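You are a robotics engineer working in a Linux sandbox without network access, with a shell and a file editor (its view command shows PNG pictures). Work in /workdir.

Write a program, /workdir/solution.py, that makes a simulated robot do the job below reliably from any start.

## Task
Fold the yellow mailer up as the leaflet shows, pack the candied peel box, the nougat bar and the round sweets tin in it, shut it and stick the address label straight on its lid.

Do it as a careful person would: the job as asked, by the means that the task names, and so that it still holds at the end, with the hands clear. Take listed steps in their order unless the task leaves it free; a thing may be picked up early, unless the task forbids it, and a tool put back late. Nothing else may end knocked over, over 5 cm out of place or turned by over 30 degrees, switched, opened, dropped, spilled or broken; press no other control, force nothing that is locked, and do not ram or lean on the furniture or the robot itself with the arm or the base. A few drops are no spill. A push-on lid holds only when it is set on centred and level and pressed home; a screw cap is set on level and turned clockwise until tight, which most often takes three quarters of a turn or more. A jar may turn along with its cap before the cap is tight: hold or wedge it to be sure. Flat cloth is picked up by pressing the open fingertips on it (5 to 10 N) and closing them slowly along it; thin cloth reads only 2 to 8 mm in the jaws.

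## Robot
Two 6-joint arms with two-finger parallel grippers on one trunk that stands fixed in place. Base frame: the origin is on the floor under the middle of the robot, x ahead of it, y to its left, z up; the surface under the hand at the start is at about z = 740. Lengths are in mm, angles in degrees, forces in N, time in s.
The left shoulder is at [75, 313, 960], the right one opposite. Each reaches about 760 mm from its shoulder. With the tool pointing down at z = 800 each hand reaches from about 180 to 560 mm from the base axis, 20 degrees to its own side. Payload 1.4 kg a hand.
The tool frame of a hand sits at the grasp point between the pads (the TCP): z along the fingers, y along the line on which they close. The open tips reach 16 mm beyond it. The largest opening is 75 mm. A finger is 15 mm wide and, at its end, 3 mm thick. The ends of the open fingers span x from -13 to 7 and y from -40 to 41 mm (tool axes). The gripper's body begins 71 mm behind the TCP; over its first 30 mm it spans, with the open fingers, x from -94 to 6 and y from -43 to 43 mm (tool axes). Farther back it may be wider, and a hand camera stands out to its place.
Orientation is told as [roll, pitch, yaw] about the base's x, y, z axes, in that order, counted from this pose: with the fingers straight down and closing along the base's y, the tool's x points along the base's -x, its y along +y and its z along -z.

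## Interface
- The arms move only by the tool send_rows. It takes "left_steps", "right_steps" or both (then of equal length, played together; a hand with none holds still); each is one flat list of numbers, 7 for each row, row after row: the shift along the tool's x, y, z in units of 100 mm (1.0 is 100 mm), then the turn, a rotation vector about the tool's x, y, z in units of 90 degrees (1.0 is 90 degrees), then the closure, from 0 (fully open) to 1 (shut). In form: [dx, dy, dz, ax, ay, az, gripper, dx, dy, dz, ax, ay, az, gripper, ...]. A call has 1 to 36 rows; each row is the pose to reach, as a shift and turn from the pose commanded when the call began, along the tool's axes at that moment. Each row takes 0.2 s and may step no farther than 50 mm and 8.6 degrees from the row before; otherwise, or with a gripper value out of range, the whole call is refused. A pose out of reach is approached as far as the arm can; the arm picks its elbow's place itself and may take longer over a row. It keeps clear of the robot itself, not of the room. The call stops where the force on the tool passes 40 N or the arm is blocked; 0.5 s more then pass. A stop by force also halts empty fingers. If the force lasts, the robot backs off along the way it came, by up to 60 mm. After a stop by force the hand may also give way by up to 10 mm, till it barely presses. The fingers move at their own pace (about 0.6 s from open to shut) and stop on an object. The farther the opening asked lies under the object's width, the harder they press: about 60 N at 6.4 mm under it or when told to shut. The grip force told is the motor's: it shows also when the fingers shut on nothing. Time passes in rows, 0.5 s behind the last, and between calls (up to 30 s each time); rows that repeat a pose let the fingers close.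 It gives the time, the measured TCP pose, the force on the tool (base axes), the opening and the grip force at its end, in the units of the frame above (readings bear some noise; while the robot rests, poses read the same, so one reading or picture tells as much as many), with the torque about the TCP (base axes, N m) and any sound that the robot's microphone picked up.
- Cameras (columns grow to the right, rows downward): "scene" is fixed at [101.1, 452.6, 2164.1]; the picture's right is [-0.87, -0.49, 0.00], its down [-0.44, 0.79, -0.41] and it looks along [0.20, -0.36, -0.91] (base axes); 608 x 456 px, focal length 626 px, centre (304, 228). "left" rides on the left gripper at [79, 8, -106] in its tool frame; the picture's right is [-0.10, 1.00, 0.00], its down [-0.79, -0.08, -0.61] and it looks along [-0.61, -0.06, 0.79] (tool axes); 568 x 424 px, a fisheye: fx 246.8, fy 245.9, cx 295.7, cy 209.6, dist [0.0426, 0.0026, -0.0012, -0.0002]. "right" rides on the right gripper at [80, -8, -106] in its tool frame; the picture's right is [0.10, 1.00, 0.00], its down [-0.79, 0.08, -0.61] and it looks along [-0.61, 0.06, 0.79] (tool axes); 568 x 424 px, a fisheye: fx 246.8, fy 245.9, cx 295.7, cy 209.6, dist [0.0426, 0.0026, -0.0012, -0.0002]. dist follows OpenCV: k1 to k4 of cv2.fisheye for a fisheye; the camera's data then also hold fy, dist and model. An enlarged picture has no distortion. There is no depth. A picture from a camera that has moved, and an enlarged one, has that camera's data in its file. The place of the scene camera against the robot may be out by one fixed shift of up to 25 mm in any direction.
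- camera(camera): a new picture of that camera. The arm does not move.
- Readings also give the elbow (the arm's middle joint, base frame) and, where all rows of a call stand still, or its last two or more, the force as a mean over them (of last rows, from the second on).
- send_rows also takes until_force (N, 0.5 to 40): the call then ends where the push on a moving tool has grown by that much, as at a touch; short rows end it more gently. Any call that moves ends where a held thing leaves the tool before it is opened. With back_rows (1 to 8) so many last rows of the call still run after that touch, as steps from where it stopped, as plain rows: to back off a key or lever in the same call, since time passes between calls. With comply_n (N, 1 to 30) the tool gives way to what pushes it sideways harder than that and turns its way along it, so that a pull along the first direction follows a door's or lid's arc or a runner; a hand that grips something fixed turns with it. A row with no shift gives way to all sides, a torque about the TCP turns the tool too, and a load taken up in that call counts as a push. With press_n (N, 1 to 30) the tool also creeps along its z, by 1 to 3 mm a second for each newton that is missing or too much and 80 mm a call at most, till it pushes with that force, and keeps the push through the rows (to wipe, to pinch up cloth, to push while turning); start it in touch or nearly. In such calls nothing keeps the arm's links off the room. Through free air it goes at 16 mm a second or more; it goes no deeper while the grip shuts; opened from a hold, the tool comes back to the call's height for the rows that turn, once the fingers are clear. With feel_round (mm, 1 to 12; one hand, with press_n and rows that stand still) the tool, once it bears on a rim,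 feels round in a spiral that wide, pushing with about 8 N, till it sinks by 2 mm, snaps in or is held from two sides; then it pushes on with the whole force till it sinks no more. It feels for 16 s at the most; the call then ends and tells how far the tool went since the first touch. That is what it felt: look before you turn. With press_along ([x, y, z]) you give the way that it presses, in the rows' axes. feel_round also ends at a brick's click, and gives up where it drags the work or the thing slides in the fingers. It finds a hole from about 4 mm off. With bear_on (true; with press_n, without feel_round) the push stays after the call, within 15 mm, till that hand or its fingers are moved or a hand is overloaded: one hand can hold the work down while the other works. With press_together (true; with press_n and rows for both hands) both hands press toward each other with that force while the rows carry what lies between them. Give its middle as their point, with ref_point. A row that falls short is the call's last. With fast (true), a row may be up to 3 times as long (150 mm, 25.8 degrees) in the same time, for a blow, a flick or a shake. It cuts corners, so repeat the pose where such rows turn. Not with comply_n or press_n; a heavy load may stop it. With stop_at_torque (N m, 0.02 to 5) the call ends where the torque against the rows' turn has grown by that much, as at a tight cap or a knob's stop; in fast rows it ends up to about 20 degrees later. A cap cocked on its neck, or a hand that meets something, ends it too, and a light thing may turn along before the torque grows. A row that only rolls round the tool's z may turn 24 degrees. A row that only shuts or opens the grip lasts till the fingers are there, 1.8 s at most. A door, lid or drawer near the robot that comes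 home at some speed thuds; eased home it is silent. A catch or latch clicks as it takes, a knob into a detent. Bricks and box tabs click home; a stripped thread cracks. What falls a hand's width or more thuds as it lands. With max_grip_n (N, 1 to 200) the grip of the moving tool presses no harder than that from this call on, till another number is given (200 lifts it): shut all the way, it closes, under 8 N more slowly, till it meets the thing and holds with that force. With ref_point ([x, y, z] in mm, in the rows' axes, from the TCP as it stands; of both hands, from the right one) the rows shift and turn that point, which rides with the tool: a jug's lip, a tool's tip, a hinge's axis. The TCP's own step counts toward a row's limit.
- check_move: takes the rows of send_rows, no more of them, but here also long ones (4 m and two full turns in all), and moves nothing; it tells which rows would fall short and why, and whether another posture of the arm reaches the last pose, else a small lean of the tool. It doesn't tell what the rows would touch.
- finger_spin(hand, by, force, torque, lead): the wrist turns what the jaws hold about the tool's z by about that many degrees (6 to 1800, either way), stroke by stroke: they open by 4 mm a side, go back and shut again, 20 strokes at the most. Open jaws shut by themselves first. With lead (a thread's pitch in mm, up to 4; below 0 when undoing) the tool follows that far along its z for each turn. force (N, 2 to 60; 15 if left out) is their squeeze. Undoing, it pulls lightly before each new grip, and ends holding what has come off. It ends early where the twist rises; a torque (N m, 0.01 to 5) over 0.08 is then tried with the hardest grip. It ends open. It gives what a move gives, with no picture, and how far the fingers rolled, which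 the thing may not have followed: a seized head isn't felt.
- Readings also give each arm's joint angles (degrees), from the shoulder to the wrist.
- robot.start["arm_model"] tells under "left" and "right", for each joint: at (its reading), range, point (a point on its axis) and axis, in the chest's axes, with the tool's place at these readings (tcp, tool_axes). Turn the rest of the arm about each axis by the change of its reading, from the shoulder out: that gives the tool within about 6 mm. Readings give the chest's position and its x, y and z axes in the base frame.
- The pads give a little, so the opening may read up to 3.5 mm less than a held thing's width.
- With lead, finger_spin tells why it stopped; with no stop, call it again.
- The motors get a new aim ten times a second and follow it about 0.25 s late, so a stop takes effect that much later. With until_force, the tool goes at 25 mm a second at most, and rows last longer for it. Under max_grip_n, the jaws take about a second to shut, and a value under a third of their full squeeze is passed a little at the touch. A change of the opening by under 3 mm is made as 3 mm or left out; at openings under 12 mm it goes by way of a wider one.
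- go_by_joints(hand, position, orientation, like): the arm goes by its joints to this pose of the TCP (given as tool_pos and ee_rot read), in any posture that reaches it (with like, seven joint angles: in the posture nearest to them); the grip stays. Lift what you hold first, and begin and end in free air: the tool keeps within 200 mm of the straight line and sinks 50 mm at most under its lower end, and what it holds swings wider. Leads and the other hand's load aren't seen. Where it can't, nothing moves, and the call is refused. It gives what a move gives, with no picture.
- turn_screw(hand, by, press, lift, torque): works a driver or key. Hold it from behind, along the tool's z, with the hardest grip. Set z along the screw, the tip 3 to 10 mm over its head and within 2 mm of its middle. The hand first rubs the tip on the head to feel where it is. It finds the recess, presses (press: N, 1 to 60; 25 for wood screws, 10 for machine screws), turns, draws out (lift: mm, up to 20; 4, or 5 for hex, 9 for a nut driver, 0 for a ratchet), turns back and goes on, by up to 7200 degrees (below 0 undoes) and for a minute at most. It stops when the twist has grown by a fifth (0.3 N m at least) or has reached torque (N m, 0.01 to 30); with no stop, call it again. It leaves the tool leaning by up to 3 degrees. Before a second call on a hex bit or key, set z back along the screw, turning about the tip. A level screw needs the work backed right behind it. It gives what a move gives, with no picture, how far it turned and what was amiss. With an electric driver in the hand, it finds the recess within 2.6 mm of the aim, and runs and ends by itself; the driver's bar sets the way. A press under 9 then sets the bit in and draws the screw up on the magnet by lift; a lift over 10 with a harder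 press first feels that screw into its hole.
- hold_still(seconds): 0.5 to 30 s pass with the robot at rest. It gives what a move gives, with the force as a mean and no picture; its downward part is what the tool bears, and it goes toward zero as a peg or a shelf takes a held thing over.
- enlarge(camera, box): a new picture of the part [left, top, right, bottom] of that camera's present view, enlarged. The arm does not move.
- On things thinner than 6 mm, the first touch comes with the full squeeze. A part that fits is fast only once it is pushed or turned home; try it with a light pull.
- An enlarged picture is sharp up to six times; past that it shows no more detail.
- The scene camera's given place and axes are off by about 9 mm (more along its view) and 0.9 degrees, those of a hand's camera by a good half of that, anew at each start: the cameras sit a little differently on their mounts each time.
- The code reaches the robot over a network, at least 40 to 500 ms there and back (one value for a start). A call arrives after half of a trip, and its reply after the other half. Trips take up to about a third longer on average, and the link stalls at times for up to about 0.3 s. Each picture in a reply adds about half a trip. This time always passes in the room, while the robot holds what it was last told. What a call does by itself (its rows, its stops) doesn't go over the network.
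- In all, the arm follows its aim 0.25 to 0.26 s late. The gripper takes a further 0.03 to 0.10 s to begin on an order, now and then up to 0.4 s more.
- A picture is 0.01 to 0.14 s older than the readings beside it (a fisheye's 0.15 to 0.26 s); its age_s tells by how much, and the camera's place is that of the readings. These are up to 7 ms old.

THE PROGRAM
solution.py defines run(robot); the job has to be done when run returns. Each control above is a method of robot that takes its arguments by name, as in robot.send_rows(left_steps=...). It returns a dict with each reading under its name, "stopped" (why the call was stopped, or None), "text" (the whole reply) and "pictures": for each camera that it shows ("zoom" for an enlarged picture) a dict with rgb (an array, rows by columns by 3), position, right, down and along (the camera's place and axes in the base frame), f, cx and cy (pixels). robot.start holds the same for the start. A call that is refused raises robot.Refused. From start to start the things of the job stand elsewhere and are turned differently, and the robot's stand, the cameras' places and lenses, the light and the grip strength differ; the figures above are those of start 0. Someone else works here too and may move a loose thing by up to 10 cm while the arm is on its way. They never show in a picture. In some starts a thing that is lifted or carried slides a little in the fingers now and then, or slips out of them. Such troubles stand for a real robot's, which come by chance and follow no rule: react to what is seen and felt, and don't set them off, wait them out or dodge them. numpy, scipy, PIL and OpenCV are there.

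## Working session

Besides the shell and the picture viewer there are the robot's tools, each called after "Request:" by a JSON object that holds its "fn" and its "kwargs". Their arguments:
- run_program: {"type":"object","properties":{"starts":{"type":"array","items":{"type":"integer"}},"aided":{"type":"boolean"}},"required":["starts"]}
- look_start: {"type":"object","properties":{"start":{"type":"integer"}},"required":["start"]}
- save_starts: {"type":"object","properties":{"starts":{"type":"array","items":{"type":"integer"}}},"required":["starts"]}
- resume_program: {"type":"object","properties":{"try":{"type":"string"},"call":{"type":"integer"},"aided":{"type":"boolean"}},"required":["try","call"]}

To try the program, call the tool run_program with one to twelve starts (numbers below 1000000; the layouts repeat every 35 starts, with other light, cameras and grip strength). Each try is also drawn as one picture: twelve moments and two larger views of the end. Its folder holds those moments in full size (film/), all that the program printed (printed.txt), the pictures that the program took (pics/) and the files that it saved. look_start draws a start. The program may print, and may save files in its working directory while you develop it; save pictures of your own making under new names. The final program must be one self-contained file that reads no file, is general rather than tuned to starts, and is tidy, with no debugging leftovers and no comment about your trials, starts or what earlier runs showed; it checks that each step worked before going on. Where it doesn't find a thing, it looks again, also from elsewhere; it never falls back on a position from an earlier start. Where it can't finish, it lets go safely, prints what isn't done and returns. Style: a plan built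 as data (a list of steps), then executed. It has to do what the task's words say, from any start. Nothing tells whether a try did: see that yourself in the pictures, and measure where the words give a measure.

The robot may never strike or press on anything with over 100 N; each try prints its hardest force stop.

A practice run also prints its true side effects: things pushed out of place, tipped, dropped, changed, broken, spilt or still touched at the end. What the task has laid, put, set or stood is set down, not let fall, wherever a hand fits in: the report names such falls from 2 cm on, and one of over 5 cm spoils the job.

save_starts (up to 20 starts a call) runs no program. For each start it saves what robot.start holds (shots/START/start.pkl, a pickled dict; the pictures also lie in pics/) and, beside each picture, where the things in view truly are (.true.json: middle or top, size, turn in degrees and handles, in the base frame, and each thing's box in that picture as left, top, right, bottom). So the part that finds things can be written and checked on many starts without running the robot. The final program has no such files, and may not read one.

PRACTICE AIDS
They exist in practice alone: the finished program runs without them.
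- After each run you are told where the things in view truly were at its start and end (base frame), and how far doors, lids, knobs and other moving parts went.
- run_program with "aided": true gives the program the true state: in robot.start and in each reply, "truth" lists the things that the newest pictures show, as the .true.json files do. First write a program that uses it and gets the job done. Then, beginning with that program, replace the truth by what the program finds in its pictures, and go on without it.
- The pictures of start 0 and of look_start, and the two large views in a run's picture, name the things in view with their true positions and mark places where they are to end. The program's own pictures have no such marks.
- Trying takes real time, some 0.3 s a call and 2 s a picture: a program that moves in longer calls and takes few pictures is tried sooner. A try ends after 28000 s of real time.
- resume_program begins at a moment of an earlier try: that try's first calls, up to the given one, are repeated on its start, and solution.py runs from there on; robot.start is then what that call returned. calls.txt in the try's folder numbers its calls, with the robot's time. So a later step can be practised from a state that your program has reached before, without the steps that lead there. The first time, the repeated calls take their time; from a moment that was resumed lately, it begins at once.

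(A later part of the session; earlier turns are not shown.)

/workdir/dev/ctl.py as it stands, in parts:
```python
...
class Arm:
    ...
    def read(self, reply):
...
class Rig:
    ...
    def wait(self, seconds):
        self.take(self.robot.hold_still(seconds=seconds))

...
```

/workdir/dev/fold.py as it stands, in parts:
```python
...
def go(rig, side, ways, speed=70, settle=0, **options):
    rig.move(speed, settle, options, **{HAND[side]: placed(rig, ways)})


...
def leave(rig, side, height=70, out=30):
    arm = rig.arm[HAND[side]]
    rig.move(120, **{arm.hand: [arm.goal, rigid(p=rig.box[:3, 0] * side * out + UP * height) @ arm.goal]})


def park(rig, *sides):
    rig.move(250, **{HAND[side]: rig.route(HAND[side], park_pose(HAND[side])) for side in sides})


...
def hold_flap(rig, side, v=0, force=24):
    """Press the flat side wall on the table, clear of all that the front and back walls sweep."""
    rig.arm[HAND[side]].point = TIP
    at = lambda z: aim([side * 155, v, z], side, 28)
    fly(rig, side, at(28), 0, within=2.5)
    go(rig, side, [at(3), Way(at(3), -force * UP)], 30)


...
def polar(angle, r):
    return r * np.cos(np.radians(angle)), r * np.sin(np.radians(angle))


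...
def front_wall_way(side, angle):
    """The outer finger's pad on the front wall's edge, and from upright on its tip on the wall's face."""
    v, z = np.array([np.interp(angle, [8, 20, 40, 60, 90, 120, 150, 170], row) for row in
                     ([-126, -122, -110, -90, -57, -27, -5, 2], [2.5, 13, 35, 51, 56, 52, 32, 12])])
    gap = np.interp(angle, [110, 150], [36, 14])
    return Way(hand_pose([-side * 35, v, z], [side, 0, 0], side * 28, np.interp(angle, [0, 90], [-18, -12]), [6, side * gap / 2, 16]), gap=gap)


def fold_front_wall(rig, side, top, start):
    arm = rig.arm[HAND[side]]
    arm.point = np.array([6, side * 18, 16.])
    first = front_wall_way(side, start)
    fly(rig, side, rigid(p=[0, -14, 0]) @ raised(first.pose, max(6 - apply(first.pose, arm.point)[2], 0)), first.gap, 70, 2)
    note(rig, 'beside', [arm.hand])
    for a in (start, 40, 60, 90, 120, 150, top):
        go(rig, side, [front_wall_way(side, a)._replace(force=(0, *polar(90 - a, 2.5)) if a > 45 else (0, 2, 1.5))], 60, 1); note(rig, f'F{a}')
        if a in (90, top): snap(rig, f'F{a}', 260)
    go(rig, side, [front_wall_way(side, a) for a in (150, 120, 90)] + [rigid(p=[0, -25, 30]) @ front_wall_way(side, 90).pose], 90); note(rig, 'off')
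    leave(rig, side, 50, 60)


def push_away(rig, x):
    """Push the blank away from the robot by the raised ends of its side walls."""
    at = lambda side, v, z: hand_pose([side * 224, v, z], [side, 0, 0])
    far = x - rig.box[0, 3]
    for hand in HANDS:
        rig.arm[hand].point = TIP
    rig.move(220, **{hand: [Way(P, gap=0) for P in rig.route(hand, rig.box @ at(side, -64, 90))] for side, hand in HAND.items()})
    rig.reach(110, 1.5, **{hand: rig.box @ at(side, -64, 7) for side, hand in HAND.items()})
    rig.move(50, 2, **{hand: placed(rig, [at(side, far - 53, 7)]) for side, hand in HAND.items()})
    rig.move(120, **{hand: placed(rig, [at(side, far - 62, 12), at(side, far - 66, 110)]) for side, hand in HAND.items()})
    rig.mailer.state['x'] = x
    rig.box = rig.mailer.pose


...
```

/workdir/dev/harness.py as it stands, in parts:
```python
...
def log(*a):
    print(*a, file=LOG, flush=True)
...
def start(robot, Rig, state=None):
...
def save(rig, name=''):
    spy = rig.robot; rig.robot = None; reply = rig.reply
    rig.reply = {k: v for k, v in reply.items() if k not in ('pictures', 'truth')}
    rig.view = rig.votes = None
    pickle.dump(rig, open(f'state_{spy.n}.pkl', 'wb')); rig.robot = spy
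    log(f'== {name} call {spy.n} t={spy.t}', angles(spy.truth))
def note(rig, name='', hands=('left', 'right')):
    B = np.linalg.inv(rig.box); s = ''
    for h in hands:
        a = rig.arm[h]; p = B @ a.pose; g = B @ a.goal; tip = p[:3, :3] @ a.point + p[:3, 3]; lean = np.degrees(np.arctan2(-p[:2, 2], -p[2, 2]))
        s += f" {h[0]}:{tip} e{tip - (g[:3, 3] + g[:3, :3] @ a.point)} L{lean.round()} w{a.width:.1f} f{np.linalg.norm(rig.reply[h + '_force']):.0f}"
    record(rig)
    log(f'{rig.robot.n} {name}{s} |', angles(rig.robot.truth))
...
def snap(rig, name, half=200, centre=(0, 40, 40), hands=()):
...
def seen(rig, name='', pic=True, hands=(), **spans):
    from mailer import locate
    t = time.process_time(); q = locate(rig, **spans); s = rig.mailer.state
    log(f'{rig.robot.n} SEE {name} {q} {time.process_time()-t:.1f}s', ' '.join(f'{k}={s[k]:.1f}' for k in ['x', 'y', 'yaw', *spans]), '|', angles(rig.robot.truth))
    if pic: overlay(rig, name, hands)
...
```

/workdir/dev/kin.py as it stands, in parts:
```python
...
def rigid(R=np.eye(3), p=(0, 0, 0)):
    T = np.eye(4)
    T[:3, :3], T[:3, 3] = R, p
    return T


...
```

```bash
cd /workdir; cat dev/mailer.py dev/vis.py dev/plan.py dev/geo.py dev/show.py
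```

```text
from ctl import *


def rectangle(u0, u1, v0, v1):
    return np.array([(u0, v0), (u1, v0), (u1, v1), (u0, v1)], float)


def panel_table():
    """Each panel's parent, a point on its crease, the crease's axis and its outline, all as the blank lies flat."""
    ear = np.array([(84.9, 56.5), (130.5, 56.5), (134.4, 60.5), (134.4, 108.5), (109.5, 122.8), (84.9, 124.5)])
    wing = np.array([(76.6, 129), (88, 130.5), (99, 135), (110, 142), (125, 156), (140, 173), (140, 201.5), (76.6, 223.5)])
    tuck = np.array([(-71.8, 229.6), (71.8, 229.6), (71.8, 274), (69, 286), (61, 293.5), (49, 296), (-49, 296), (-61, 293.5), (-69, 286), (-71.8, 274)])
    table = {'base': (None, (0, 54), (-1, 0, 0), rectangle(-88.3, 88.3, -54, 54)),
             'F': ('base', (0, -54), (-1, 0, 0), np.array([(-84.9, -126.3), (-11, -126.3), (0, -115.5), (11, -126.3), (84.9, -126.3), (84.9, -54), (-84.9, -54)])),
             'B': ('base', (0, 54), (1, 0, 0), rectangle(-84.9, 84.9, 54, 127)),
             'lid': ('B', (0, 127), (1, 0, 0), rectangle(-76.6, 76.6, 127, 229.6)),
             'tuck': ('lid', (0, 229.6), (1, 0, 0), tuck)}
    for s, n in ((1, 'r'), (-1, 'l')):
        for name, parent, u, outline in [('fe', 'F', 84.9, ear * [1, -1]), ('be', 'B', 84.9, ear), ('W', 'lid', 76.6, wing),
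                                         ('O', 'base', 88.3, rectangle(88.3, 161.3, -54.8, 54.8)),
                                         ('T', n + 'O', 161.3, rectangle(161.3, 168.2, -51, 51)),
                                         ('I', n + 'T', 168.2, np.array([(168.2, -51), (238, -48), (238, 48), (168.2, 51)]))]:
            table[n + name] = (parent, (s * u, 0), (0, -s, 0), outline * [s, 1])
    return table


PANELS = panel_table()


def panel_frames(angles):
    """For each panel, the motion that takes it from the flat blank to its folded place."""
    frames = {None: np.eye(4)}
    for name, (parent, point, axis, _) in PANELS.items():
        R = cv2.Rodrigues(np.radians(angles.get(name, 0.)) * np.array(axis, float))[0]
        point = np.array([*point, CARD / 2])
        frames[name] = frames[parent] @ rigid(R, point - R @ point)
    return frames


def rim_samples():
    out = {}
    for name, (_, _, _, outline) in PANELS.items():
        if cv2.contourArea(outline.astype(np.float32), True) < 0:
            outline = outline[::-1]
        p, n, _ = edge_samples(outline, 5., 6.5) if name[1:] != 'T' else (np.zeros((0, 2)),) * 3
        keep = ~((np.abs(p[:, 0]) > 237) & (np.abs(np.abs(p[:, 1]) - 28) < 13))
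        out[name] = np.c_[p, np.full(len(p), 2.)][keep], np.c_[-n[:, 1], n[:, 0], np.zeros(len(p))][keep]
    return out


RIMS = rim_samples()


class Mailer:
    """Where the mailer stands and how far each crease is folded: x, y, yaw and an angle for each panel."""

    def __init__(self, pose):
        self.state = {'x': pose[0, 3], 'y': pose[1, 3], 'yaw': np.degrees(np.arctan2(pose[1, 0], pose[0, 0]))}

    @property
    def pose(self):
        return flat_pose(self.state['x'], self.state['y'], self.state['yaw'])

    @staticmethod
    def frames(state):
        pose = flat_pose(state['x'], state['y'], state['yaw'])
        return {name: pose @ T for name, T in panel_frames(state).items() if name}

    def corners(self, state):
        return [apply(T, np.c_[PANELS[name][3], np.full(len(PANELS[name][3]), 2.)]) for name, T in self.frames(state).items()]

    def silhouette(self, view, state, scale=1.):
        corners = self.corners(state)
        px = np.round(((view.project(np.vstack(corners)) + 0.5) * scale - 0.5) * 16).astype(np.int32)
        mask = np.zeros((np.array(view.bright.shape) * scale).astype(int), np.uint8)
        for outline in np.split(px, np.cumsum([len(c) for c in corners])[:-1]):
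            cv2.fillPoly(mask, [outline], 1, shift=4)
        return mask

    def rim(self, state):
        frames = self.frames(state)
        return (np.vstack([apply(frames[name], p) for name, (p, _) in RIMS.items()]),
                np.vstack([d @ frames[name][:3, :3].T for name, (_, d) in RIMS.items()]))

    def search(self, view, votes, spans, rounds=2):
        """Try each free value in turn over its span, for the silhouette that covers the yellow best."""
        small = cv2.resize(votes, None, fx=0.5, fy=0.5, interpolation=cv2.INTER_AREA)
        start = dict(self.state)
        for k in range(rounds):
            for name, span in spans.items():
                values = self.state.get(name, 0.) + np.linspace(-span, span, 13) / (1 + 2 * k)
                scores = [np.sum(small[:m.shape[0], :m.shape[1]] * m) - 6 * ((x - start.get(name, 0.)) / span) ** 2 for x in values
                          for m in [self.silhouette(view, {**self.state, name: x}, 0.5)]]
                self.state[name] = values[np.argmax(scores)]

    def refine(self, view, votes, spans, reaches=(8, 4, 2)):
        """Lay the silhouette's rim on the yellow's edges; tells how many of its points in sight were met, and of how many."""
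        names, start = list(spans), dict(self.state)
        usual, spread = np.array([start.get(n, 0.) for n in names]), np.array([spans[n] for n in names], float)
        for reach in reaches:
            X, D = self.rim(self.state)
            px = view.project(X)
            along = view.project(X + D) - px
            n = np.c_[along[:, 1], -along[:, 0]] / (np.linalg.norm(along, axis=1, keepdims=True) + 1e-9)
            mask = self.silhouette(view, self.state).astype(np.float32)
            cover = view.sample(mask, px[:, None] + np.array([-7, -3, 3, 7])[None, :, None] * n[:, None])
            side = cover[:, :2].mean(1) - cover[:, 2:].mean(1)
            n *= np.sign(side)[:, None]
            ts = np.arange(-reach - 3, reach + 3.01, 0.5)
            line = px[:, None] + ts[None, :, None] * n[:, None]
            y, known = view.sample(view.yellow, line), view.sample(votes, line) != 0
            drop = y[:, 4:-8] - y[:, 8:-4]
            k = np.argmax(drop, 1).clip(1, drop.shape[1] - 2)
            a, b, c = (drop[np.arange(len(k)), k + i] for i in (-1, 0, 1))
            edge = px + (ts[k + 6] + 0.5 * np.clip((a - c) / (2 * np.minimum(a - 2 * b + c, -1e-6)), -1, 1))[:, None] * n
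            sight = (np.abs(side) > 0.9) & known[:, 0] & known[:, -1]
            ok = sight & (b > 0.12) & (b >= np.maximum(a, c))

            def errors(x):
                at = view.project(self.rim({**start, **dict(zip(names, usual + spread * x))})[0][ok])
                return np.r_[np.sum((at - edge[ok]) * n[ok], 1), x * 0.7]
            now = (np.array([self.state.get(n, 0.) for n in names]) - usual) / spread
            fit = least_squares(errors, now, loss='cauchy', f_scale=reach / 3, max_nfev=5, diff_step=None)
            self.state.update(zip(names, usual + spread * fit.x))
        return int(np.sum(np.abs(fit.fun[:ok.sum()]) < 1.2)), int(sight.sum())


def yellow_votes(view, split):
    """For each pixel: 1 where the card is, -1 where the table is, 0 for what may hide the card (dark, white or grey)."""
    smooth = cv2.GaussianBlur(view.rgb.astype(np.float32), (0, 0), 1.2)
    total = smooth.sum(2) + 30
    warm = (smooth[..., 0] - smooth[..., 2]) / total
    return np.where(view.yellow > split[0], 1, np.where((warm > split[1]) & (view.bright > split[2]), -1, 0)).astype(np.float32)


def colour_split(view, mailer):
    """Limits between the card, the table and the robot, from a picture in which the mailer's place is known."""
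    mask = mailer.silhouette(view, mailer.state)
    inside = cv2.erode(mask, np.ones((7, 7))) > 0
    around = (cv2.dilate(mask, np.ones((31, 31))) > 0) & (cv2.dilate(mask, np.ones((9, 9))) == 0)
    r, g, b = np.median(view.rgb[around].astype(float), 0)
    return (np.median(view.yellow[inside]) + np.median(view.yellow[around])) / 2, 0.62 * (r - b) / (r + g + b + 30), 0.35 * r


def locate(rig, **spans):
    """Look where the mailer is now; `spans` tells which creases may have moved, and how far."""
    box = rig.mailer
    view = rig.zoom(np.vstack(box.corners(box.state)), 14)
    votes = yellow_votes(view, rig.split)
    spans = {'x': 18, 'y': 18, 'yaw': 9, **spans}
    box.search(view, votes, spans)
    met, seen = box.refine(view, votes, spans)
    rig.box, rig.view, rig.votes = box.pose, view, votes
    return met, seen
from kin import *

CARD = 2.7          # thickness of the card


class View:
    """A picture with its camera; `pose` takes camera axes (right, down, along) to the base frame."""

    def __init__(self, picture):
        self.rgb = picture['rgb']
        R = Rot.from_matrix(np.array([picture['right'], picture['down'], picture['along']]).T).as_matrix()
        self.told = rigid(R, picture['position'])
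        self.pose = self.told.copy()
        self.f = np.array([picture['f'], picture.get('fy', picture['f'])])
        self.centre = np.array([picture['cx'], picture['cy']]) - 0.5
        self.dist = picture.get('dist')
        smooth = cv2.GaussianBlur(self.rgb.astype(np.float32), (0, 0), 0.7)
        r, g, b = smooth[..., 0], smooth[..., 1], smooth[..., 2]
        self.bright = np.maximum(r, g)
        self.yellow = (g - b) / (r + g + b + 30) * 3

    def project(self, X, pose=None):
        pose = self.pose if pose is None else pose
        c = (np.asarray(X, float) - pose[:3, 3]) @ pose[:3, :3]
        if self.dist is None:
            return c[..., :2] / c[..., 2:] * self.f + self.centre
        r = np.hypot(c[..., 0], c[..., 1]) + 1e-9
        t = np.minimum(np.arctan2(r, c[..., 2]), 1.6)
        k = self.dist
        d = t * (1 + t ** 2 * (k[0] + t ** 2 * (k[1] + t ** 2 * (k[2] + t ** 2 * k[3]))))
        return c[..., :2] * (d / r)[..., None] * self.f + self.centre

    def sample(self, image, px, outside=0):
        px = np.asarray(px, np.float32)
        flat = px.reshape(px.shape[0], -1, 2)
        out = cv2.remap(image, flat[..., 0], flat[..., 1], cv2.INTER_LINEAR, borderValue=outside)
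        return out.reshape(px.shape[:-1] + image.shape[2:])


HALF = [(0, -115.5), (7.5, -118.5), (11, -126.3), (84.9, -126.3), (84.9, -124.5), (109.5, -122.5), (134.4, -108.5), (134.4, -60.5),
        (130.5, -56.5), (86, -56.5), (86, -54.5), (93, -54.8), (161.3, -54.8), (161.3, -51), (237.9, -48), (237.9, 48), (161.3, 51),
        (161.3, 54.8), (93, 54.8), (86, 54.5), (86, 56.5), (130.5, 56.5), (134.4, 60.5), (134.4, 108.5), (109.5, 122.8), (84.9, 124.5), (84.9, 126.8),
        (76.6, 126.8), (76.6, 129), (88, 130.5), (99, 135), (110, 142), (125, 156), (140, 173), (140, 201.5), (76.6, 223.5), (76.6, 229.6),
        (71.8, 229.6), (71.8, 274), (70, 284), (65.5, 290.5), (58, 294.8), (49, 296), (0, 296)]
OUTLINE = np.array(HALF + [(-u, v) for u, v in HALF[-2:0:-1]])


def edge_samples(polygon, step=5., shortest=10.):
    """Points along a counter-clockwise polygon's longer sides, with their outward normals."""
    points, normals, ids = [], [], []
    for i, (a, b) in enumerate(zip(polygon, np.roll(polygon, -1, 0))):
        length = np.linalg.norm(b - a)
        if length >= shortest:
            d = (b - a) / length
            for t in np.linspace(3, length - 3, int(length / step)):
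                points.append(a + t * d)
                normals.append([d[1], -d[0]])
                ids.append(i)
    return np.array(points), np.array(normals), np.array(ids)


def blank_samples():
    p, n, ids = edge_samples(OUTLINE)
    slit = (np.abs(np.abs(p[:, 1]) - 55.5) < 3) & (np.abs(p[:, 0]) < 138)
    tab = (np.abs(p[:, 0]) > 237) & (np.abs(np.abs(p[:, 1]) - 28) < 13)
    keep = ~slit & ~tab
    return np.c_[p[keep], np.full(keep.sum(), CARD)], np.c_[n[keep], np.zeros(keep.sum())], ids[keep]


def find_edges(view, pose, X, N, reach):
    """Where yellow ends near each model point: pixels, image normals and which were found."""
    px = view.project(X, pose)
    along = view.project(X + np.cross([0, 0, 1.], N), pose) - px
    n = np.c_[along[:, 1], -along[:, 0]]
    n /= np.linalg.norm(n, axis=1, keepdims=True) + 1e-9
    n *= np.sign(np.sum(n * (view.project(X + N, pose) - px), 1, keepdims=True))
    ts = np.arange(-reach - 3, reach + 3.01, 0.5)
    line = px[:, None] + ts[None, :, None] * n[:, None]
    y, v = view.sample(view.yellow, line), view.sample(view.bright, line)
    drop = (y[:, 4:-8] - y[:, 8:-4]) * (np.minimum(v[:, :-12], v[:, 12:]) > 0.45 * v[:, :-12].clip(90))
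    k = np.argmax(drop, 1).clip(1, drop.shape[1] - 2)
    i = np.arange(len(k))
    a, b, c = drop[i, k - 1], drop[i, k], drop[i, k + 1]
    t = ts[k + 6] + 0.5 * np.clip((a - c) / (2 * np.minimum(a - 2 * b + c, -1e-6)), -1, 1)
    return px + t[:, None] * n, n, (b > 0.1) & (b >= np.maximum(a, c))


def fit_camera(view, T, reaches=(20, 10, 5, 3, 2)):
    """Camera pose that lays the flat blank at T over its picture."""
    X, N, _ = blank_samples()
    X, N = apply(T, X), N @ T[:3, :3].T
    pose = view.pose
    for reach in reaches:
        px, n, ok = find_edges(view, pose, X, N, reach)
        def errors(x):
            return np.r_[np.sum((view.project(X[ok], pose @ twist(x)) - px[ok]) * n[ok], 1), x * 0.003]
        fit = least_squares(errors, np.zeros(6), loss='cauchy', f_scale=reach / 5, x_scale=[1, 1, 1, .2, .2, .2])
        pose = pose @ twist(fit.x)
    return pose, fit.fun[:-6], ok


TABLE = 740.


def flat_pose(x, y, yaw, z=TABLE):
    return rigid(rot([0, 0, 1], yaw), [x, y, z])


def top_view(view, image, T, half, step):
    """The picture as seen from straight above on the plane z = 0 of T; rows run along v, columns along u."""
    uu, vv = np.meshgrid(np.arange(-half[0], half[0] + 1e-6, step), np.arange(-half[1], half[1] + 1e-6, step))
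    return view.sample(image, view.project(apply(T, np.stack([uu, vv, 0 * uu], -1))))


def find_blank(view):
    """Pose of the flat blank by its outline, and how well it matches (0 to 1)."""
    step, half, size = 5., 650, 330
    field = top_view(view, view.yellow * (view.bright > 60), flat_pose(400, 0, 0, TABLE + CARD), (half, half), step)
    field = np.clip(field, np.percentile(field[field > 0], 60), None).astype(np.float32)
    best = (-1, None)
    for yaw in range(0, 360, 3):
        shape = np.zeros((int(2 * size / step) + 1,) * 2, np.float32)
        corners = (OUTLINE @ rot([0, 0, 1], yaw)[:2, :2].T + size) / step
        cv2.fillPoly(shape, [np.round(corners * 16).astype(np.int32)], 1, shift=4)
        rim = cv2.dilate(shape, np.ones((11, 11))) - shape
        score = cv2.matchTemplate(field, shape / shape.sum() - rim / rim.sum(), cv2.TM_CCORR)
        _, top, _, (i, j) = cv2.minMaxLoc(score)
        if top > best[0]:
            best = (top, flat_pose(400 - half + size + i * step, -half + size + j * step, yaw))
    return best[1], best[0]


def fingertips(view, tool, width):
    """The two fingertips in a hand camera's picture: model points (tool axes) and their pixels."""
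    tips = np.array([[6, s * (width / 2 + 1), 16] for s in (-1, 1)])
    guess = view.project(apply(tool, tips))
    up = np.array([guess[1, 1] - guess[0, 1], guess[0, 0] - guess[1, 0]])
    up /= np.linalg.norm(up)
    dark = (view.bright < 0.42 * np.percentile(view.bright, 75)).astype(np.uint8)
    core = cv2.morphologyEx(dark, cv2.MORPH_OPEN, np.ones((7, 7)))
    count, labels = cv2.connectedComponents(core)
    found = []
    for tip, px in zip(tips, guess):
        i, j = np.round(view.project(apply(tool, tip + [-8, 0, -22]))).astype(int)
        near = labels[max(j - 40, 0):j + 40, max(i - 60, 0):i + 60]
        if not near.any():
            return None
        finger = (labels == np.bincount(near[near > 0]).argmax()).astype(np.uint8)
        pts = np.argwhere(cv2.dilate(finger, np.ones((5, 5))) & dark)[:, ::-1].astype(float)
        height = pts @ up
        end = pts[height > height.max() - 3].mean(0)
        found.append(end + up * (height.max() - end @ up))
    found = np.array(found)
    return (tips, found) if np.abs(found - guess).max() < 70 else None
"""Dev only: articulated mailer, clearances of hand poses (given in the mailer's frame), drawings."""
from geo import *
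import pickle
np.set_printoptions(suppress=True,precision=1,linewidth=200)
def panels(a):
    """a: dict of hinge angles -> {name: (T, polygon)}; polygon in flat coordinates, T takes flat (u,v,z) to the folded frame."""
    def hinge(p,axis,ang):
        R=rot(axis,ang); p=np.array([*p,1.5]); return rigid(R,p-R@p)
    g=lambda k:a.get(k,0); out={}
    rect=lambda u0,u1,v0,v1:np.array([(u0,v0),(u1,v0),(u1,v1),(u0,v1)],float)
    out['base']=(np.eye(4),rect(-88.3,88.3,-54,54))
    F=hinge((0,-54),(-1,0,0),g('F')); Bk=hinge((0,54),(1,0,0),g('B')); L=Bk@hinge((0,127),(1,0,0),g('lid'))
    out['F']=(F,rect(-84.9,84.9,-126.3,-54)); out['B']=(Bk,rect(-84.9,84.9,54,126.8)); out['lid']=(L,rect(-76.6,76.6,127,229.6))
    out['tuck']=(L@hinge((0,229.6),(1,0,0),g('tuck')),np.array([(-71.8,229.6),(71.8,229.6),(71.8,274),(65.5,290.5),(49,296),(-49,296),(-65.5,290.5),(-71.8,274)]))
    ear=np.array([(84.9,56.5),(130.5,56.5),(134.4,60.5),(134.4,108.5),(109.5,122.8),(84.9,124.5)])
    wing=np.array([(76.6,129),(88,130.5),(99,135),(110,142),(125,156),(140,173),(140,201.5),(76.6,223.5)])
    for s,n in ((1,'r'),(-1,'l')):
        ax=(0,-s,0); m=np.array([s,1])
        out[n+'fe']=(F@hinge((s*84.9,0),ax,g(n+'fe')),ear*[s,-1]); out[n+'be']=(Bk@hinge((s*84.9,0),ax,g(n+'be')),ear*m)
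        out[n+'W']=(L@hinge((s*76.6,0),ax,g(n+'W')),wing*m)
        O=hinge((s*88.3,0),ax,g(n+'O')); T=O@hinge((s*161.3,0),ax,g(n+'T')); I=T@hinge((s*168.2,0),ax,g(n+'I'))
        out[n+'O']=(O,rect(88.3,161.3,-54.8,54.8)*m); out[n+'T']=(T,rect(161.3,168.2,-51,51)*m); out[n+'I']=(I,np.array([(168.2,-51),(238,-48),(238,48),(168.2,51)])*m)
    return out
def panel_dist(T,poly,X):
    """distance of points to a panel (3 thick)"""
    Y=apply(inv(T),X); P=Y[:,:2]; d=np.full(len(P),1e9); sg=[]
    for a,b in zip(poly,np.roll(poly,-1,0)):
        e=b-a; t=np.clip((P-a)@e/(e@e),0,1); d=np.minimum(d,np.linalg.norm(P-a-t[:,None]*e,axis=1)); sg.append(e[0]*(P-a)[:,1]-e[1]*(P-a)[:,0])
    sg=np.array(sg); d[(sg>=0).all(0)|(sg<=0).all(0)]=0
    return np.hypot(d,np.abs(Y[:,2]-1.5))-1.5
class Fake(Arm):
    def __init__(s,hand):
        s.hand=hand; s.offset=np.zeros(6); s.flex=np.zeros(6); s.play=0; s.slack=0; s.heading=np.zeros(6)
def ordered(hand,T,F):
    q=arm_joints(hand,T); P,A,_=arm_frames(hand,q)
    return arm_frames(hand,q+np.sum(np.cross(apply(T,TIP)-P,F)*A,1)*1e-3/STIFFNESS)[2]
BOXES=[(312,138),(340,60),(339,13),(364,-58),(426,-100),(444,-46),(435,34),(391,70)]
def check(name,boxes=BOXES,angles=None,near=12,**hands):
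    """hands: left=(T, width, force) in the mailer's frame"""
    rows=[]
    for b in boxes:
        B=flat_pose(b[0],b[1],b[2] if len(b)>2 else -90); pts={}; cmd={}; r={}
        for h,(T,w,*f) in hands.items():
            W=B@T; r['m'+h[0]]=Fake(h).margin(W)
            if r['m'+h[0]]<-50: continue
            pts[h]=arm_pts(h,W,w); r['deck'+h[0]]=deck_dist(pts[h]).min(); r['q3'+h[0]]=-arm_joints(h,W)[2]
            C=ordered(h,W,B[:3,:3]@np.array(f[0],float)) if f else W
            cmd[h]=arm_pts(h,C,w) if arm_joints(h,C) is not None else pts[h]
        if len(pts)==2: r['arms']=arms_dist(*pts.values())[0]; r['cmd']=arms_dist(*cmd.values())[0]
        rows.append(r)
    keys=sorted({k for r in rows for k in r})
    s=name+': '+' '.join(f"{k}={min(r.get(k,99) for r in rows):.0f}@{int(np.argmin([r.get(k,99) for r in rows]))}" for k in keys)
    for h,(T,w,*f) in hands.items():
        X=apply(T,gripper_pts(h,w)); body=X[np.linalg.norm(X-apply(T,TIP),axis=1)>w/2+20]
        s+=f' | {h[0]} low={X[:,2].min():.0f},{body[:,2].min():.0f}'
        if angles is not None:
            for n,(P,poly) in panels(angles).items():
                d=panel_dist(P,poly,X)
                if d.min()<near and n!='base': s+=f' {n}:{d.min():.0f}({apply(inv(T),X[d.argmin()])[2]:.0f})'
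    print(s)
def draw(angles,box=(400,0),**hands):
    """three views: from the robot, from the right, from above"""
    ims=[]; B=flat_pose(*box,-90)
    for ax,lo,hi in (((0,2),(-300,-10),(300,290)),((1,2),(-240,-10),(200,290)),((0,1),(-300,-160),(300,140))):
        im=np.full((hi[1]-lo[1],hi[0]-lo[0],3),255,np.uint8)
        px=lambda X:np.c_[X[:,ax[0]]-lo[0],hi[1]-X[:,ax[1]]].astype(int)
        for (h,(T,w,*f)),col in zip(hands.items(),((200,120,60),(60,60,220))):
            X=apply(inv(B),arm_pts(h,B@T,w)) if arm_joints(h,B@T) is not None else apply(T,gripper_pts(h,w))
            for p in px(X): cv2.circle(im,tuple(map(int,p)),0,col,-1)
        for n,(P,poly) in panels(angles).items():
            cv2.polylines(im,[px(apply(P,np.c_[poly,np.full(len(poly),1.5)]))],True,(0,130,0),1)
        ims.append(im)
    return np.hstack(ims)
def sheet(ims): cv2.imwrite('/workdir/pics/t.png',np.vstack(ims))
def finger(T0,w,toward):
    """tool point of the fingertip that lies toward this direction"""
    return np.array([0,np.sign(T0[:3,1]@np.array(toward,float))*w/2,16])
"""Dev only: surface points of the gripper and wrist, card panels, clearances."""
from ctl import *
from scipy.spatial import cKDTree, ConvexHull
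def finger_pts(width):
    P=[]
    for d in np.r_[0:70:3,76]:
        z=16-d; xl=np.interp(d,[0,48,67,76],[-6,-56,-95,-95]); t=np.interp(d,[0,10,28,45,68,76],[2.2,4,8,14,25,27])
        for x in np.linspace(xl,6,int((6-xl)/4)+2):
            for s in (-1,1):
                P+=[(x,s*width/2,z),(x,s*(width/2+t),z)]
                if x in (xl,6): P+=[(x,s*(width/2+k*t),z) for k in (.25,.5,.75)]
    return np.array(P)
def boxpts(lo,hi,step=7):
    ax=[np.linspace(a,b,int((b-a)/step)+2) for a,b in zip(lo,hi)]
    G=np.stack(np.meshgrid(*ax),-1).reshape(-1,3)
    return G[((G==lo)|(G==hi)).any(1)]
def cyl(a,b,r,step=9):
    a,b=np.array(a,float),np.array(b,float); d=(b-a)/np.linalg.norm(b-a); e=np.cross(d,[.3,.5,.81]); e/=np.linalg.norm(e); f=np.cross(d,e)
    ring=[np.cos(t)*e+np.sin(t)*f for t in np.linspace(0,6.283,int(6.283*r/step)+2)]
    return np.array([a+(b-a)*s+r*q for s in np.linspace(0,1,int(np.linalg.norm(b-a)/step)+2) for q in ring]+[c+r*k*q for c in (a,b) for k in (.3,.65) for q in ring[::2]])
_c={}
def gripper_pts(hand,width,cam=True):
    k=(hand,round(width),cam)
    if k not in _c:
        s=SIDE[hand]; w=max(43,width/2+27)
        P=[finger_pts(width),boxpts([-95,-w,-68],[6,w,-60]),boxpts([-95,-43,-88],[6,43,-68]),cyl([-44,0,-88],[-44,0,-145],29)]
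        if cam: P+=[cyl([-15,0,-123],[80,-8*s,-123],6),boxpts([72,-8*s-14,-132],[102,-8*s+14,-102])]
        _c[k]=np.vstack(P)
    return _c[k]
def arm_pts(hand,T,width=0,cam=True):
    q=arm_joints(hand,T); P,A,_=arm_frames(hand,q)
    W=P[4]; z=T[:3,2]
    out=[apply(T,gripper_pts(hand,width,cam)),cyl(W+22*z,W-35*z,30),cyl(W-30*A[4],W+ 55*SIDE[hand]*-A[4],30),cyl(P[3]-35*A[3],P[3]+35*A[3],31),cyl(P[3],W,28)]
    up=np.cross(A[2],P[3]-P[2]); up/=np.linalg.norm(up)
    out.append(cyl(P[2]-45*up,P[3],26,14))
    return np.vstack(out)
def deck_dist(X):
    lo,hi=np.array([-80,-410,850]),np.array([160,410,893])
    return np.linalg.norm(np.maximum(np.maximum(lo-X,X-hi),0),axis=1)
def arms_dist(A,B):
    d,i=cKDTree(A).query(B); k=d.argmin(); return d[k],i[k],k
import sys,glob,cv2,numpy as np
d=sorted(glob.glob('/workdir/runs/'+(sys.argv[1] if len(sys.argv)>1 and sys.argv[1]!='-' else '')+'*'))[-1]
cols=int(sys.argv[2]) if len(sys.argv)>2 else 3
fs=sorted(glob.glob(d+'/snap_*.png'))
if len(sys.argv)>3: fs=eval('fs['+sys.argv[3]+']')
tiles=[]
for f in fs:
    im=cv2.imread(f); n=round(im.shape[1]/610)
    tiles+= [cv2.resize(t,(608,456)) for t in np.array_split(im,n,1)]
if tiles:
    tiles+= [0*tiles[0]]*(-len(tiles)%cols)
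    im=np.vstack([np.hstack(tiles[i:i+cols]) for i in range(0,len(tiles),cols)])
    k=min(1,1600/im.shape[1],1400/im.shape[0]); cv2.imwrite('/workdir/pics/t.png',cv2.resize(im,None,fx=k,fy=k,interpolation=cv2.INTER_AREA))
print(d,len(fs))
```

View /workdir/pics/leaf.png

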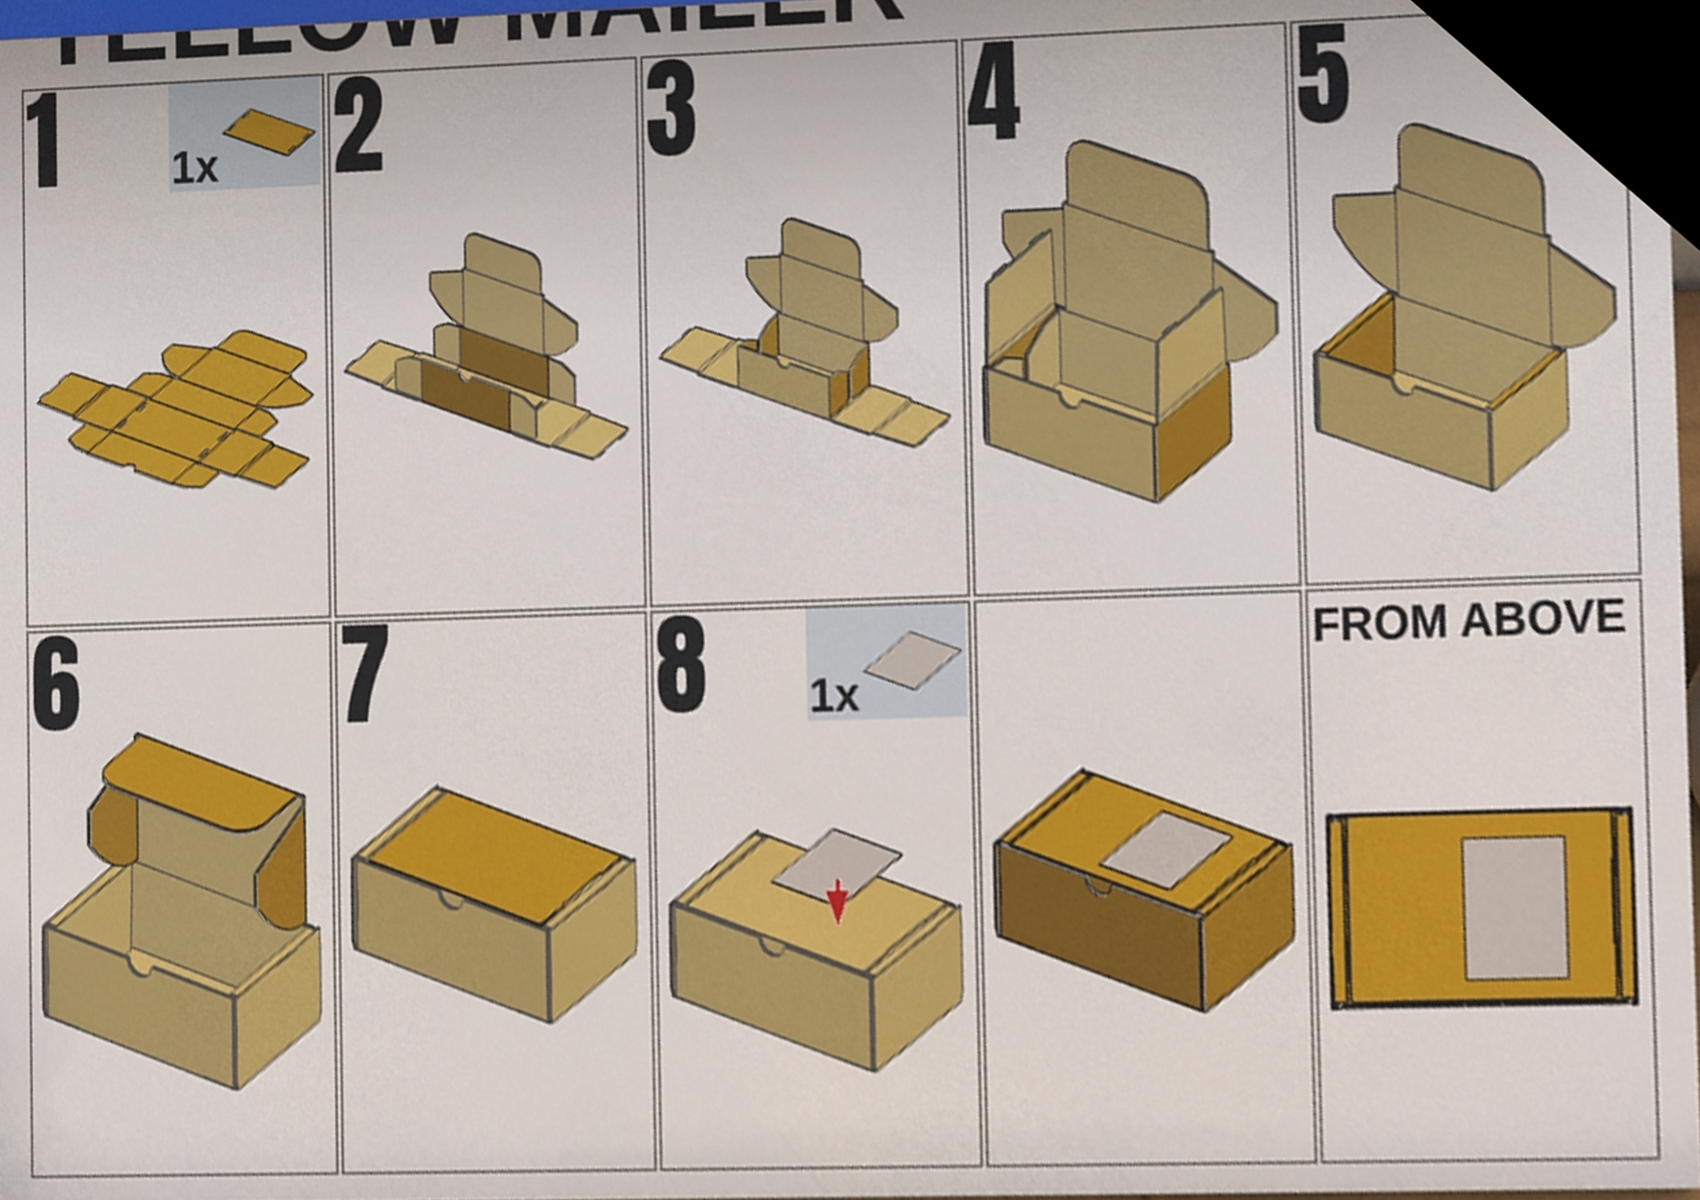

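```bash
cd /workdir; python3 - <<'E'
import re
s=open('dev/fold.py').read()
old=s[s.index("    for a in (start, 40, 60, 90, 120, 150, top):"):s.index("def push_away")]
new='''    for a in (start, 40, 60, 90, 120, top):
        go(rig, side, [front_wall_way(side, a)._replace(force=(0, *polar(90 - a, 2.5)) if a > 45 else (0, 2, 1.5))], 60, 1); note(rig, f'F{a}')
        if a in (90, top): snap(rig, f'F{a}', 260)
    rig.wait(15); note(rig, 'dwelt')
    go(rig, side, [front_wall_way(side, a) for a in (120, 90)] + [rigid(p=[0, -25, 30]) @ front_wall_way(side, 90).pose], 90); note(rig, 'off')
    leave(rig, side, 50, 60)


'''
open('dev/fold.py','w').write(s.replace(old,new))
E
cat > solution.py <<'E'
import sys; sys.path.insert(0,'/workdir/dev')
from fold import *
from harness import *
def run(robot):
    rig=start(robot,Rig,('030',111))
    try:
        st=rig.mailer.state
        push_away(rig,400); park(rig,1,-1); seen(rig,'away',B=10,lid=10); save(rig)
        hold_flap(rig,1); note(rig,'held')
        fold_front_wall(rig,-1,145,13); leave(rig,1); park(rig,1,-1); st.update(F=78); seen(rig,'F',F=25,B=10); save(rig)
    except Exception:
        log(traceback.format_exc())
E
```

```text
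(no output)
```

Request:
{"fn": "resume_program", "kwargs": {"try": "030_start14", "call": 111, "aided": true}}

```text
start 14: the program ran to its end; ended at 322 s after 29 calls; force stops 0; side effects: none; picture: runs/031_start14/film.png
truly, at the start (base frame, mm): yellow mailer middle [435.0, -54.0, 741.0], turned -87.0 degrees; candied peel box middle [536.0, 330.0, 757.0], turned -19.0 degrees; yellow mailer inside top [439.0, -54.0, 743.0], turned -87.0 degrees; nougat bar middle [556.0, 408.0, 757.0], turned -12.0 degrees; round sweets tin middle [516.0, 253.0, 757.0], turned -15.0 degrees; address label middle [438.0, -421.0, 815.0], turned -90.0 degrees; yellow mailer right front ear middle [352.0, -168.0, 741.0], turned to -0.0 degrees (shut 90.0, open 0.0); yellow mailer front wall middle [345.0, -59.0, 741.0], turned to 0.0 degrees (shut 90.0, open 0.0); yellow mailer right outer wall middle [442.0, -179.0, 741.0], turned to -0.0 degrees (shut 90.0, open 0.0); yellow mailer right wall top middle [444.0, -219.0, 741.0], turned to 0.0 degrees (shut 90.0, open 0.0); yellow mailer left front ear middle [340.0, 50.0, 741.0], turned to -0.0 degrees (shut 90.0, open 0.0); yellow mailer right inner wall middle [446.0, -258.0, 741.0], turned to 0.0 degrees (shut 90.0, open 0.0); yellow mailer right back ear middle [530.0, -158.0, 741.0], turned to 0.0 degrees (shut 90.0, open 0.0); yellow mailer back wall middle [525.0, -49.0, 741.0], turned to -0.0 degrees (shut 90.0, open 0.0); yellow mailer left outer wall middle [428.0, 70.0, 741.0], turned to -0.0 degrees (shut 90.0, open 0.0); yellow mailer left wall top middle [426.0, 110.0, 741.0], turned to 0.0 degrees (shut 90.0, open 0.0)
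truly, at the end (base frame, mm): yellow mailer middle [407.0, -55.0, 742.0], turned -87.0 degrees; candied peel box middle [536.0, 330.0, 757.0], turned -19.0 degrees; yellow mailer inside top [411.0, -54.0, 743.0], turned -87.0 degrees; nougat bar middle [556.0, 408.0, 757.0], turned -12.0 degrees; round sweets tin middle [516.0, 253.0, 757.0], turned -15.0 degrees; address label middle [438.0, -421.0, 815.0], turned -90.0 degrees; label feeder middle [481.0, -421.0, 777.0], turned -90.0 degrees; yellow mailer right inner wall middle [417.0, -256.0, 754.0], turned to 19.5 degrees (shut 90.0, open 0.0); yellow mailer right front ear middle [353.0, -166.0, 776.0], turned to -1.1 degrees (shut 90.0, open 0.0); yellow mailer right wall top middle [415.0, -219.0, 742.0], turned to 0.6 degrees (shut 90.0, open 0.0); yellow mailer right outer wall middle [413.0, -179.0, 742.0], turned to -0.0 degrees (shut 90.0, open 0.0); order board middle [536.0, 330.0, 744.0], turned -15.0 degrees; yellow mailer right lid wing middle [506.0, -154.0, 860.0], turned to 0.3 degrees (shut 90.0, open 0.0); yellow mailer left inner wall middle [397.0, 148.0, 751.0], turned to 16.0 degrees (shut 90.0, open 0.0); yellow mailer right back ear middle [478.0, -160.0, 774.0], turned to -1.1 degrees (shut 90.0, open 0.0)
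truly, parts that move: yellow mailer right front ear turns from 90 (shut) to 0 (open) degrees: -0 at the start, -5.7 to 2.7 on the way, -1.1 at the end; yellow mailer front wall turns from 90 (shut) to 0 (open) degrees: 0 at the start, 0 to 138.9 on the way, 82.6 at the end; yellow mailer right outer wall turns from 90 (shut) to 0 (open) degrees: -0 at the start, -3.1 to 4 on the way, -0 at the end; yellow mailer right wall top turns from 90 (shut) to 0 (open) degrees: 0 at the start, -6.6 to 0.8 on the way, 0.6 at the end; yellow mailer left front ear turns from 90 (shut) to 0 (open) degrees: -0 at the start, -5.7 to 0.4 on the way, -1.1 at the end; yellow mailer right inner wall turns from 90 (shut) to 0 (open) degrees: 0 at the start, 0 to 55.7 on the way, 19.5 at the end; yellow mailer right back ear turns from 90 (shut) to 0 (open) degrees: 0 at the start, -6.8 to 1.3 on the way, -1.1 at the end; yellow mailer back wall turns from 90 (shut) to 0 (open) degrees: -0 at the start, -2.1 to 140.1 on the way, 70.6 at the end
```

```bash
cd /workdir; cat $(ls -d runs/* | tail -1)/log.txt; python3 dev/show.py - 2
```

```text
120 SEE away (220, 290) 0.2s x=399.4 y=-57.7 yaw=-87.7 B=70.8 lid=-0.2 | box=[406.0, -55.0, 741.0],-87.0,t0 lI=16 rI=20 rT=-0.2 rW=0.3 rbe=-1.1 rfe=1.3
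==  call 120 t=266.8 box=[406.0, -55.0, 741.0],-87.0,t0 lI=16 rI=20 rT=-0.2 rW=0.3 rbe=-1.1 rfe=1.3
123 held l:[-535.3 -153.8  216.6] e[-1.3 -5.7 -3.4] L[0. 1.] w0.0 f2 r:[154.2  -1.7   5.5] e[-0.8 -1.7  2.5] L[29. -0.] w0.0 f28 | B=71 F=13 box=[406.0, -55.0, 741.0],-87.0,t0 lid=0.9 rI=20 rT=0.5 rW=0.3 rbe=-1.1 rfe=1.3
126 beside l:[  36.1 -139.     6.7] e[ 1.1 -0.6 -0.1] L[-28. -17.] w35.9 f1 | B=71 F=13 box=[406.0, -55.0, 741.0],-87.0,t0 lfe=0.3 rI=20 rT=0.5 rW=0.3 rbe=-1.1 rfe=1.3
127 F13 l:[  36.6 -121.8   11.4] e[1.6 2.5 4.5] L[-28. -18.] w36.3 f5 r:[154.3  -0.6   5.8] e[-0.7 -0.6  2.8] L[29. -0.] w0.0 f29 | B=71 F=16 box=[406.0, -55.0, 741.0],-87.0,t0 lfe=0.3 rI=20 rT=0.6 rW=0.3 rbe=-1.1 rfe=1.3
128 F40 l:[  36.1 -112.    32.1] e[ 1.1 -2.  -2.9] L[-28. -15.] w36.3 f5 r:[154.2  -0.6   5.9] e[-0.8 -0.6  2.9] L[29. -0.] w0.0 f29 | B=71 F=34 box=[407.0, -55.0, 742.0],-87.0,t0 lfe=0.3 rI=20 rT=0.6 rW=0.3 rbe=-1.1 rfe=1.3
129 F60 l:[  36.1 -100.2   45.5] e[  1.1 -10.2  -5.5] L[-28. -12.] w36.3 f5 r:[154.2  -0.6   5.9] e[-0.8 -0.6  2.9] L[29. -0.] w0.0 f29 | B=71 F=48 box=[407.0, -55.0, 742.0],-87.0,t0 lfe=0.3 lid=0.9 rI=20 rT=0.6 rW=0.3 rbe=-1.1 rfe=1.3
130 F90 l:[ 37.4 -57.2  59. ] e[ 2.4 -0.2  3. ] L[-29. -12.] w36.3 f7 r:[154.2  -0.5   5.9] e[-0.8 -0.5  2.9] L[29. -0.] w0.0 f29 | B=71 F=88 box=[407.0, -55.0, 742.0],-87.0,t0 lfe=0.3 lid=0.9 rI=20 rT=0.6 rW=0.3 rbe=-1.1 rfe=1.3
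131 F90 l:[ 37.4 -57.2  59. ] e[ 2.4 -0.2  3. ] L[-29. -12.] w36.3 f7 r:[154.2  -0.5   5.9] e[-0.8 -0.5  2.9] L[29. -0.] w0.0 f29 | B=71 F=88 box=[407.0, -55.0, 742.0],-87.0,t0 lfe=0.3 lid=0.9 rI=20 rT=0.6 rW=0.3 rbe=-1.1 rfe=1.3
132 F120 l:[ 37.7 -31.3  52.8] e[ 2.7 -1.6  1.4] L[-29. -12.] w30.8 f7 r:[154.2  -0.4   5.9] e[-0.8 -0.4  2.9] L[29. -0.] w0.0 f29 | B=71 F=117 box=[407.0, -55.0, 742.0],-87.0,t0 lfe=0.3 lid=0.9 rI=20 rT=0.6 rW=0.3 rbe=-1.1 rfe=1.3
133 F145 l:[ 36.5 -20.8  40. ] e[ 1.5 -2.7  6.6] L[-28. -11.] w16.8 f9 r:[154.2  -0.4   5.9] e[-0.8 -0.4  2.9] L[29. -0.] w0.0 f28 | B=71 F=138 box=[407.0, -55.0, 741.0],-87.0,t0 lfe=-2.0 lid=0.9 rI=20 rT=0.6 rW=0.3 rbe=-1.1 rfe=-2.9
134 F145 l:[ 36.5 -20.8  40. ] e[ 1.5 -2.7  6.6] L[-28. -11.] w16.8 f9 r:[154.2  -0.4   5.9] e[-0.8 -0.4  2.9] L[29. -0.] w0.0 f28 | B=71 F=138 box=[407.0, -55.0, 741.0],-87.0,t0 lfe=-3.3 lid=0.9 rI=20 rT=0.6 rW=0.3 rbe=-1.1 rfe=-3.9
135 dwelt l:[ 36.6 -20.1  39. ] e[ 1.6 -2.   5.7] L[-28. -11.] w16.8 f8 r:[154.2  -0.4   5.9] e[-0.8 -0.4  2.9] L[29. -0.] w0.0 f29 | B=71 F=139 box=[407.0, -55.0, 741.0],-87.0,t0 lfe=-5.7 lid=0.9 rI=20 rT=0.6 rW=0.3 rbe=-1.1 rfe=-5.7
136 off l:[ 35.6 -78.9  83.9] e[ 0.6  3.1 -2.1] L[-28. -12.] w36.7 f2 r:[154.2  -0.4   5.9] e[-0.8 -0.4  2.9] L[29. -0.] w0.0 f29 | B=71 F=83 box=[407.0, -55.0, 741.0],-87.0,t0 lfe=-1.1 lid=0.9 rI=20 rT=0.6 rW=0.3 rbe=-1.1 rfe=-1.1
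140 SEE F (224, 331) 0.1s x=399.7 y=-57.3 yaw=-87.9 F=85.4 B=70.7 | box=[407.0, -55.0, 742.0],-87.0,t0 lI=16 rI=20 rT=0.6 rW=0.3 rbe=-1.1 rfe=-1.1
==  call 140 t=321.3 box=[407.0, -55.0, 742.0],-87.0,t0 lI=16 rI=20 rT=0.6 rW=0.3 rbe=-1.1 rfe=-1.1
/workdir/runs/031_start14 4
```

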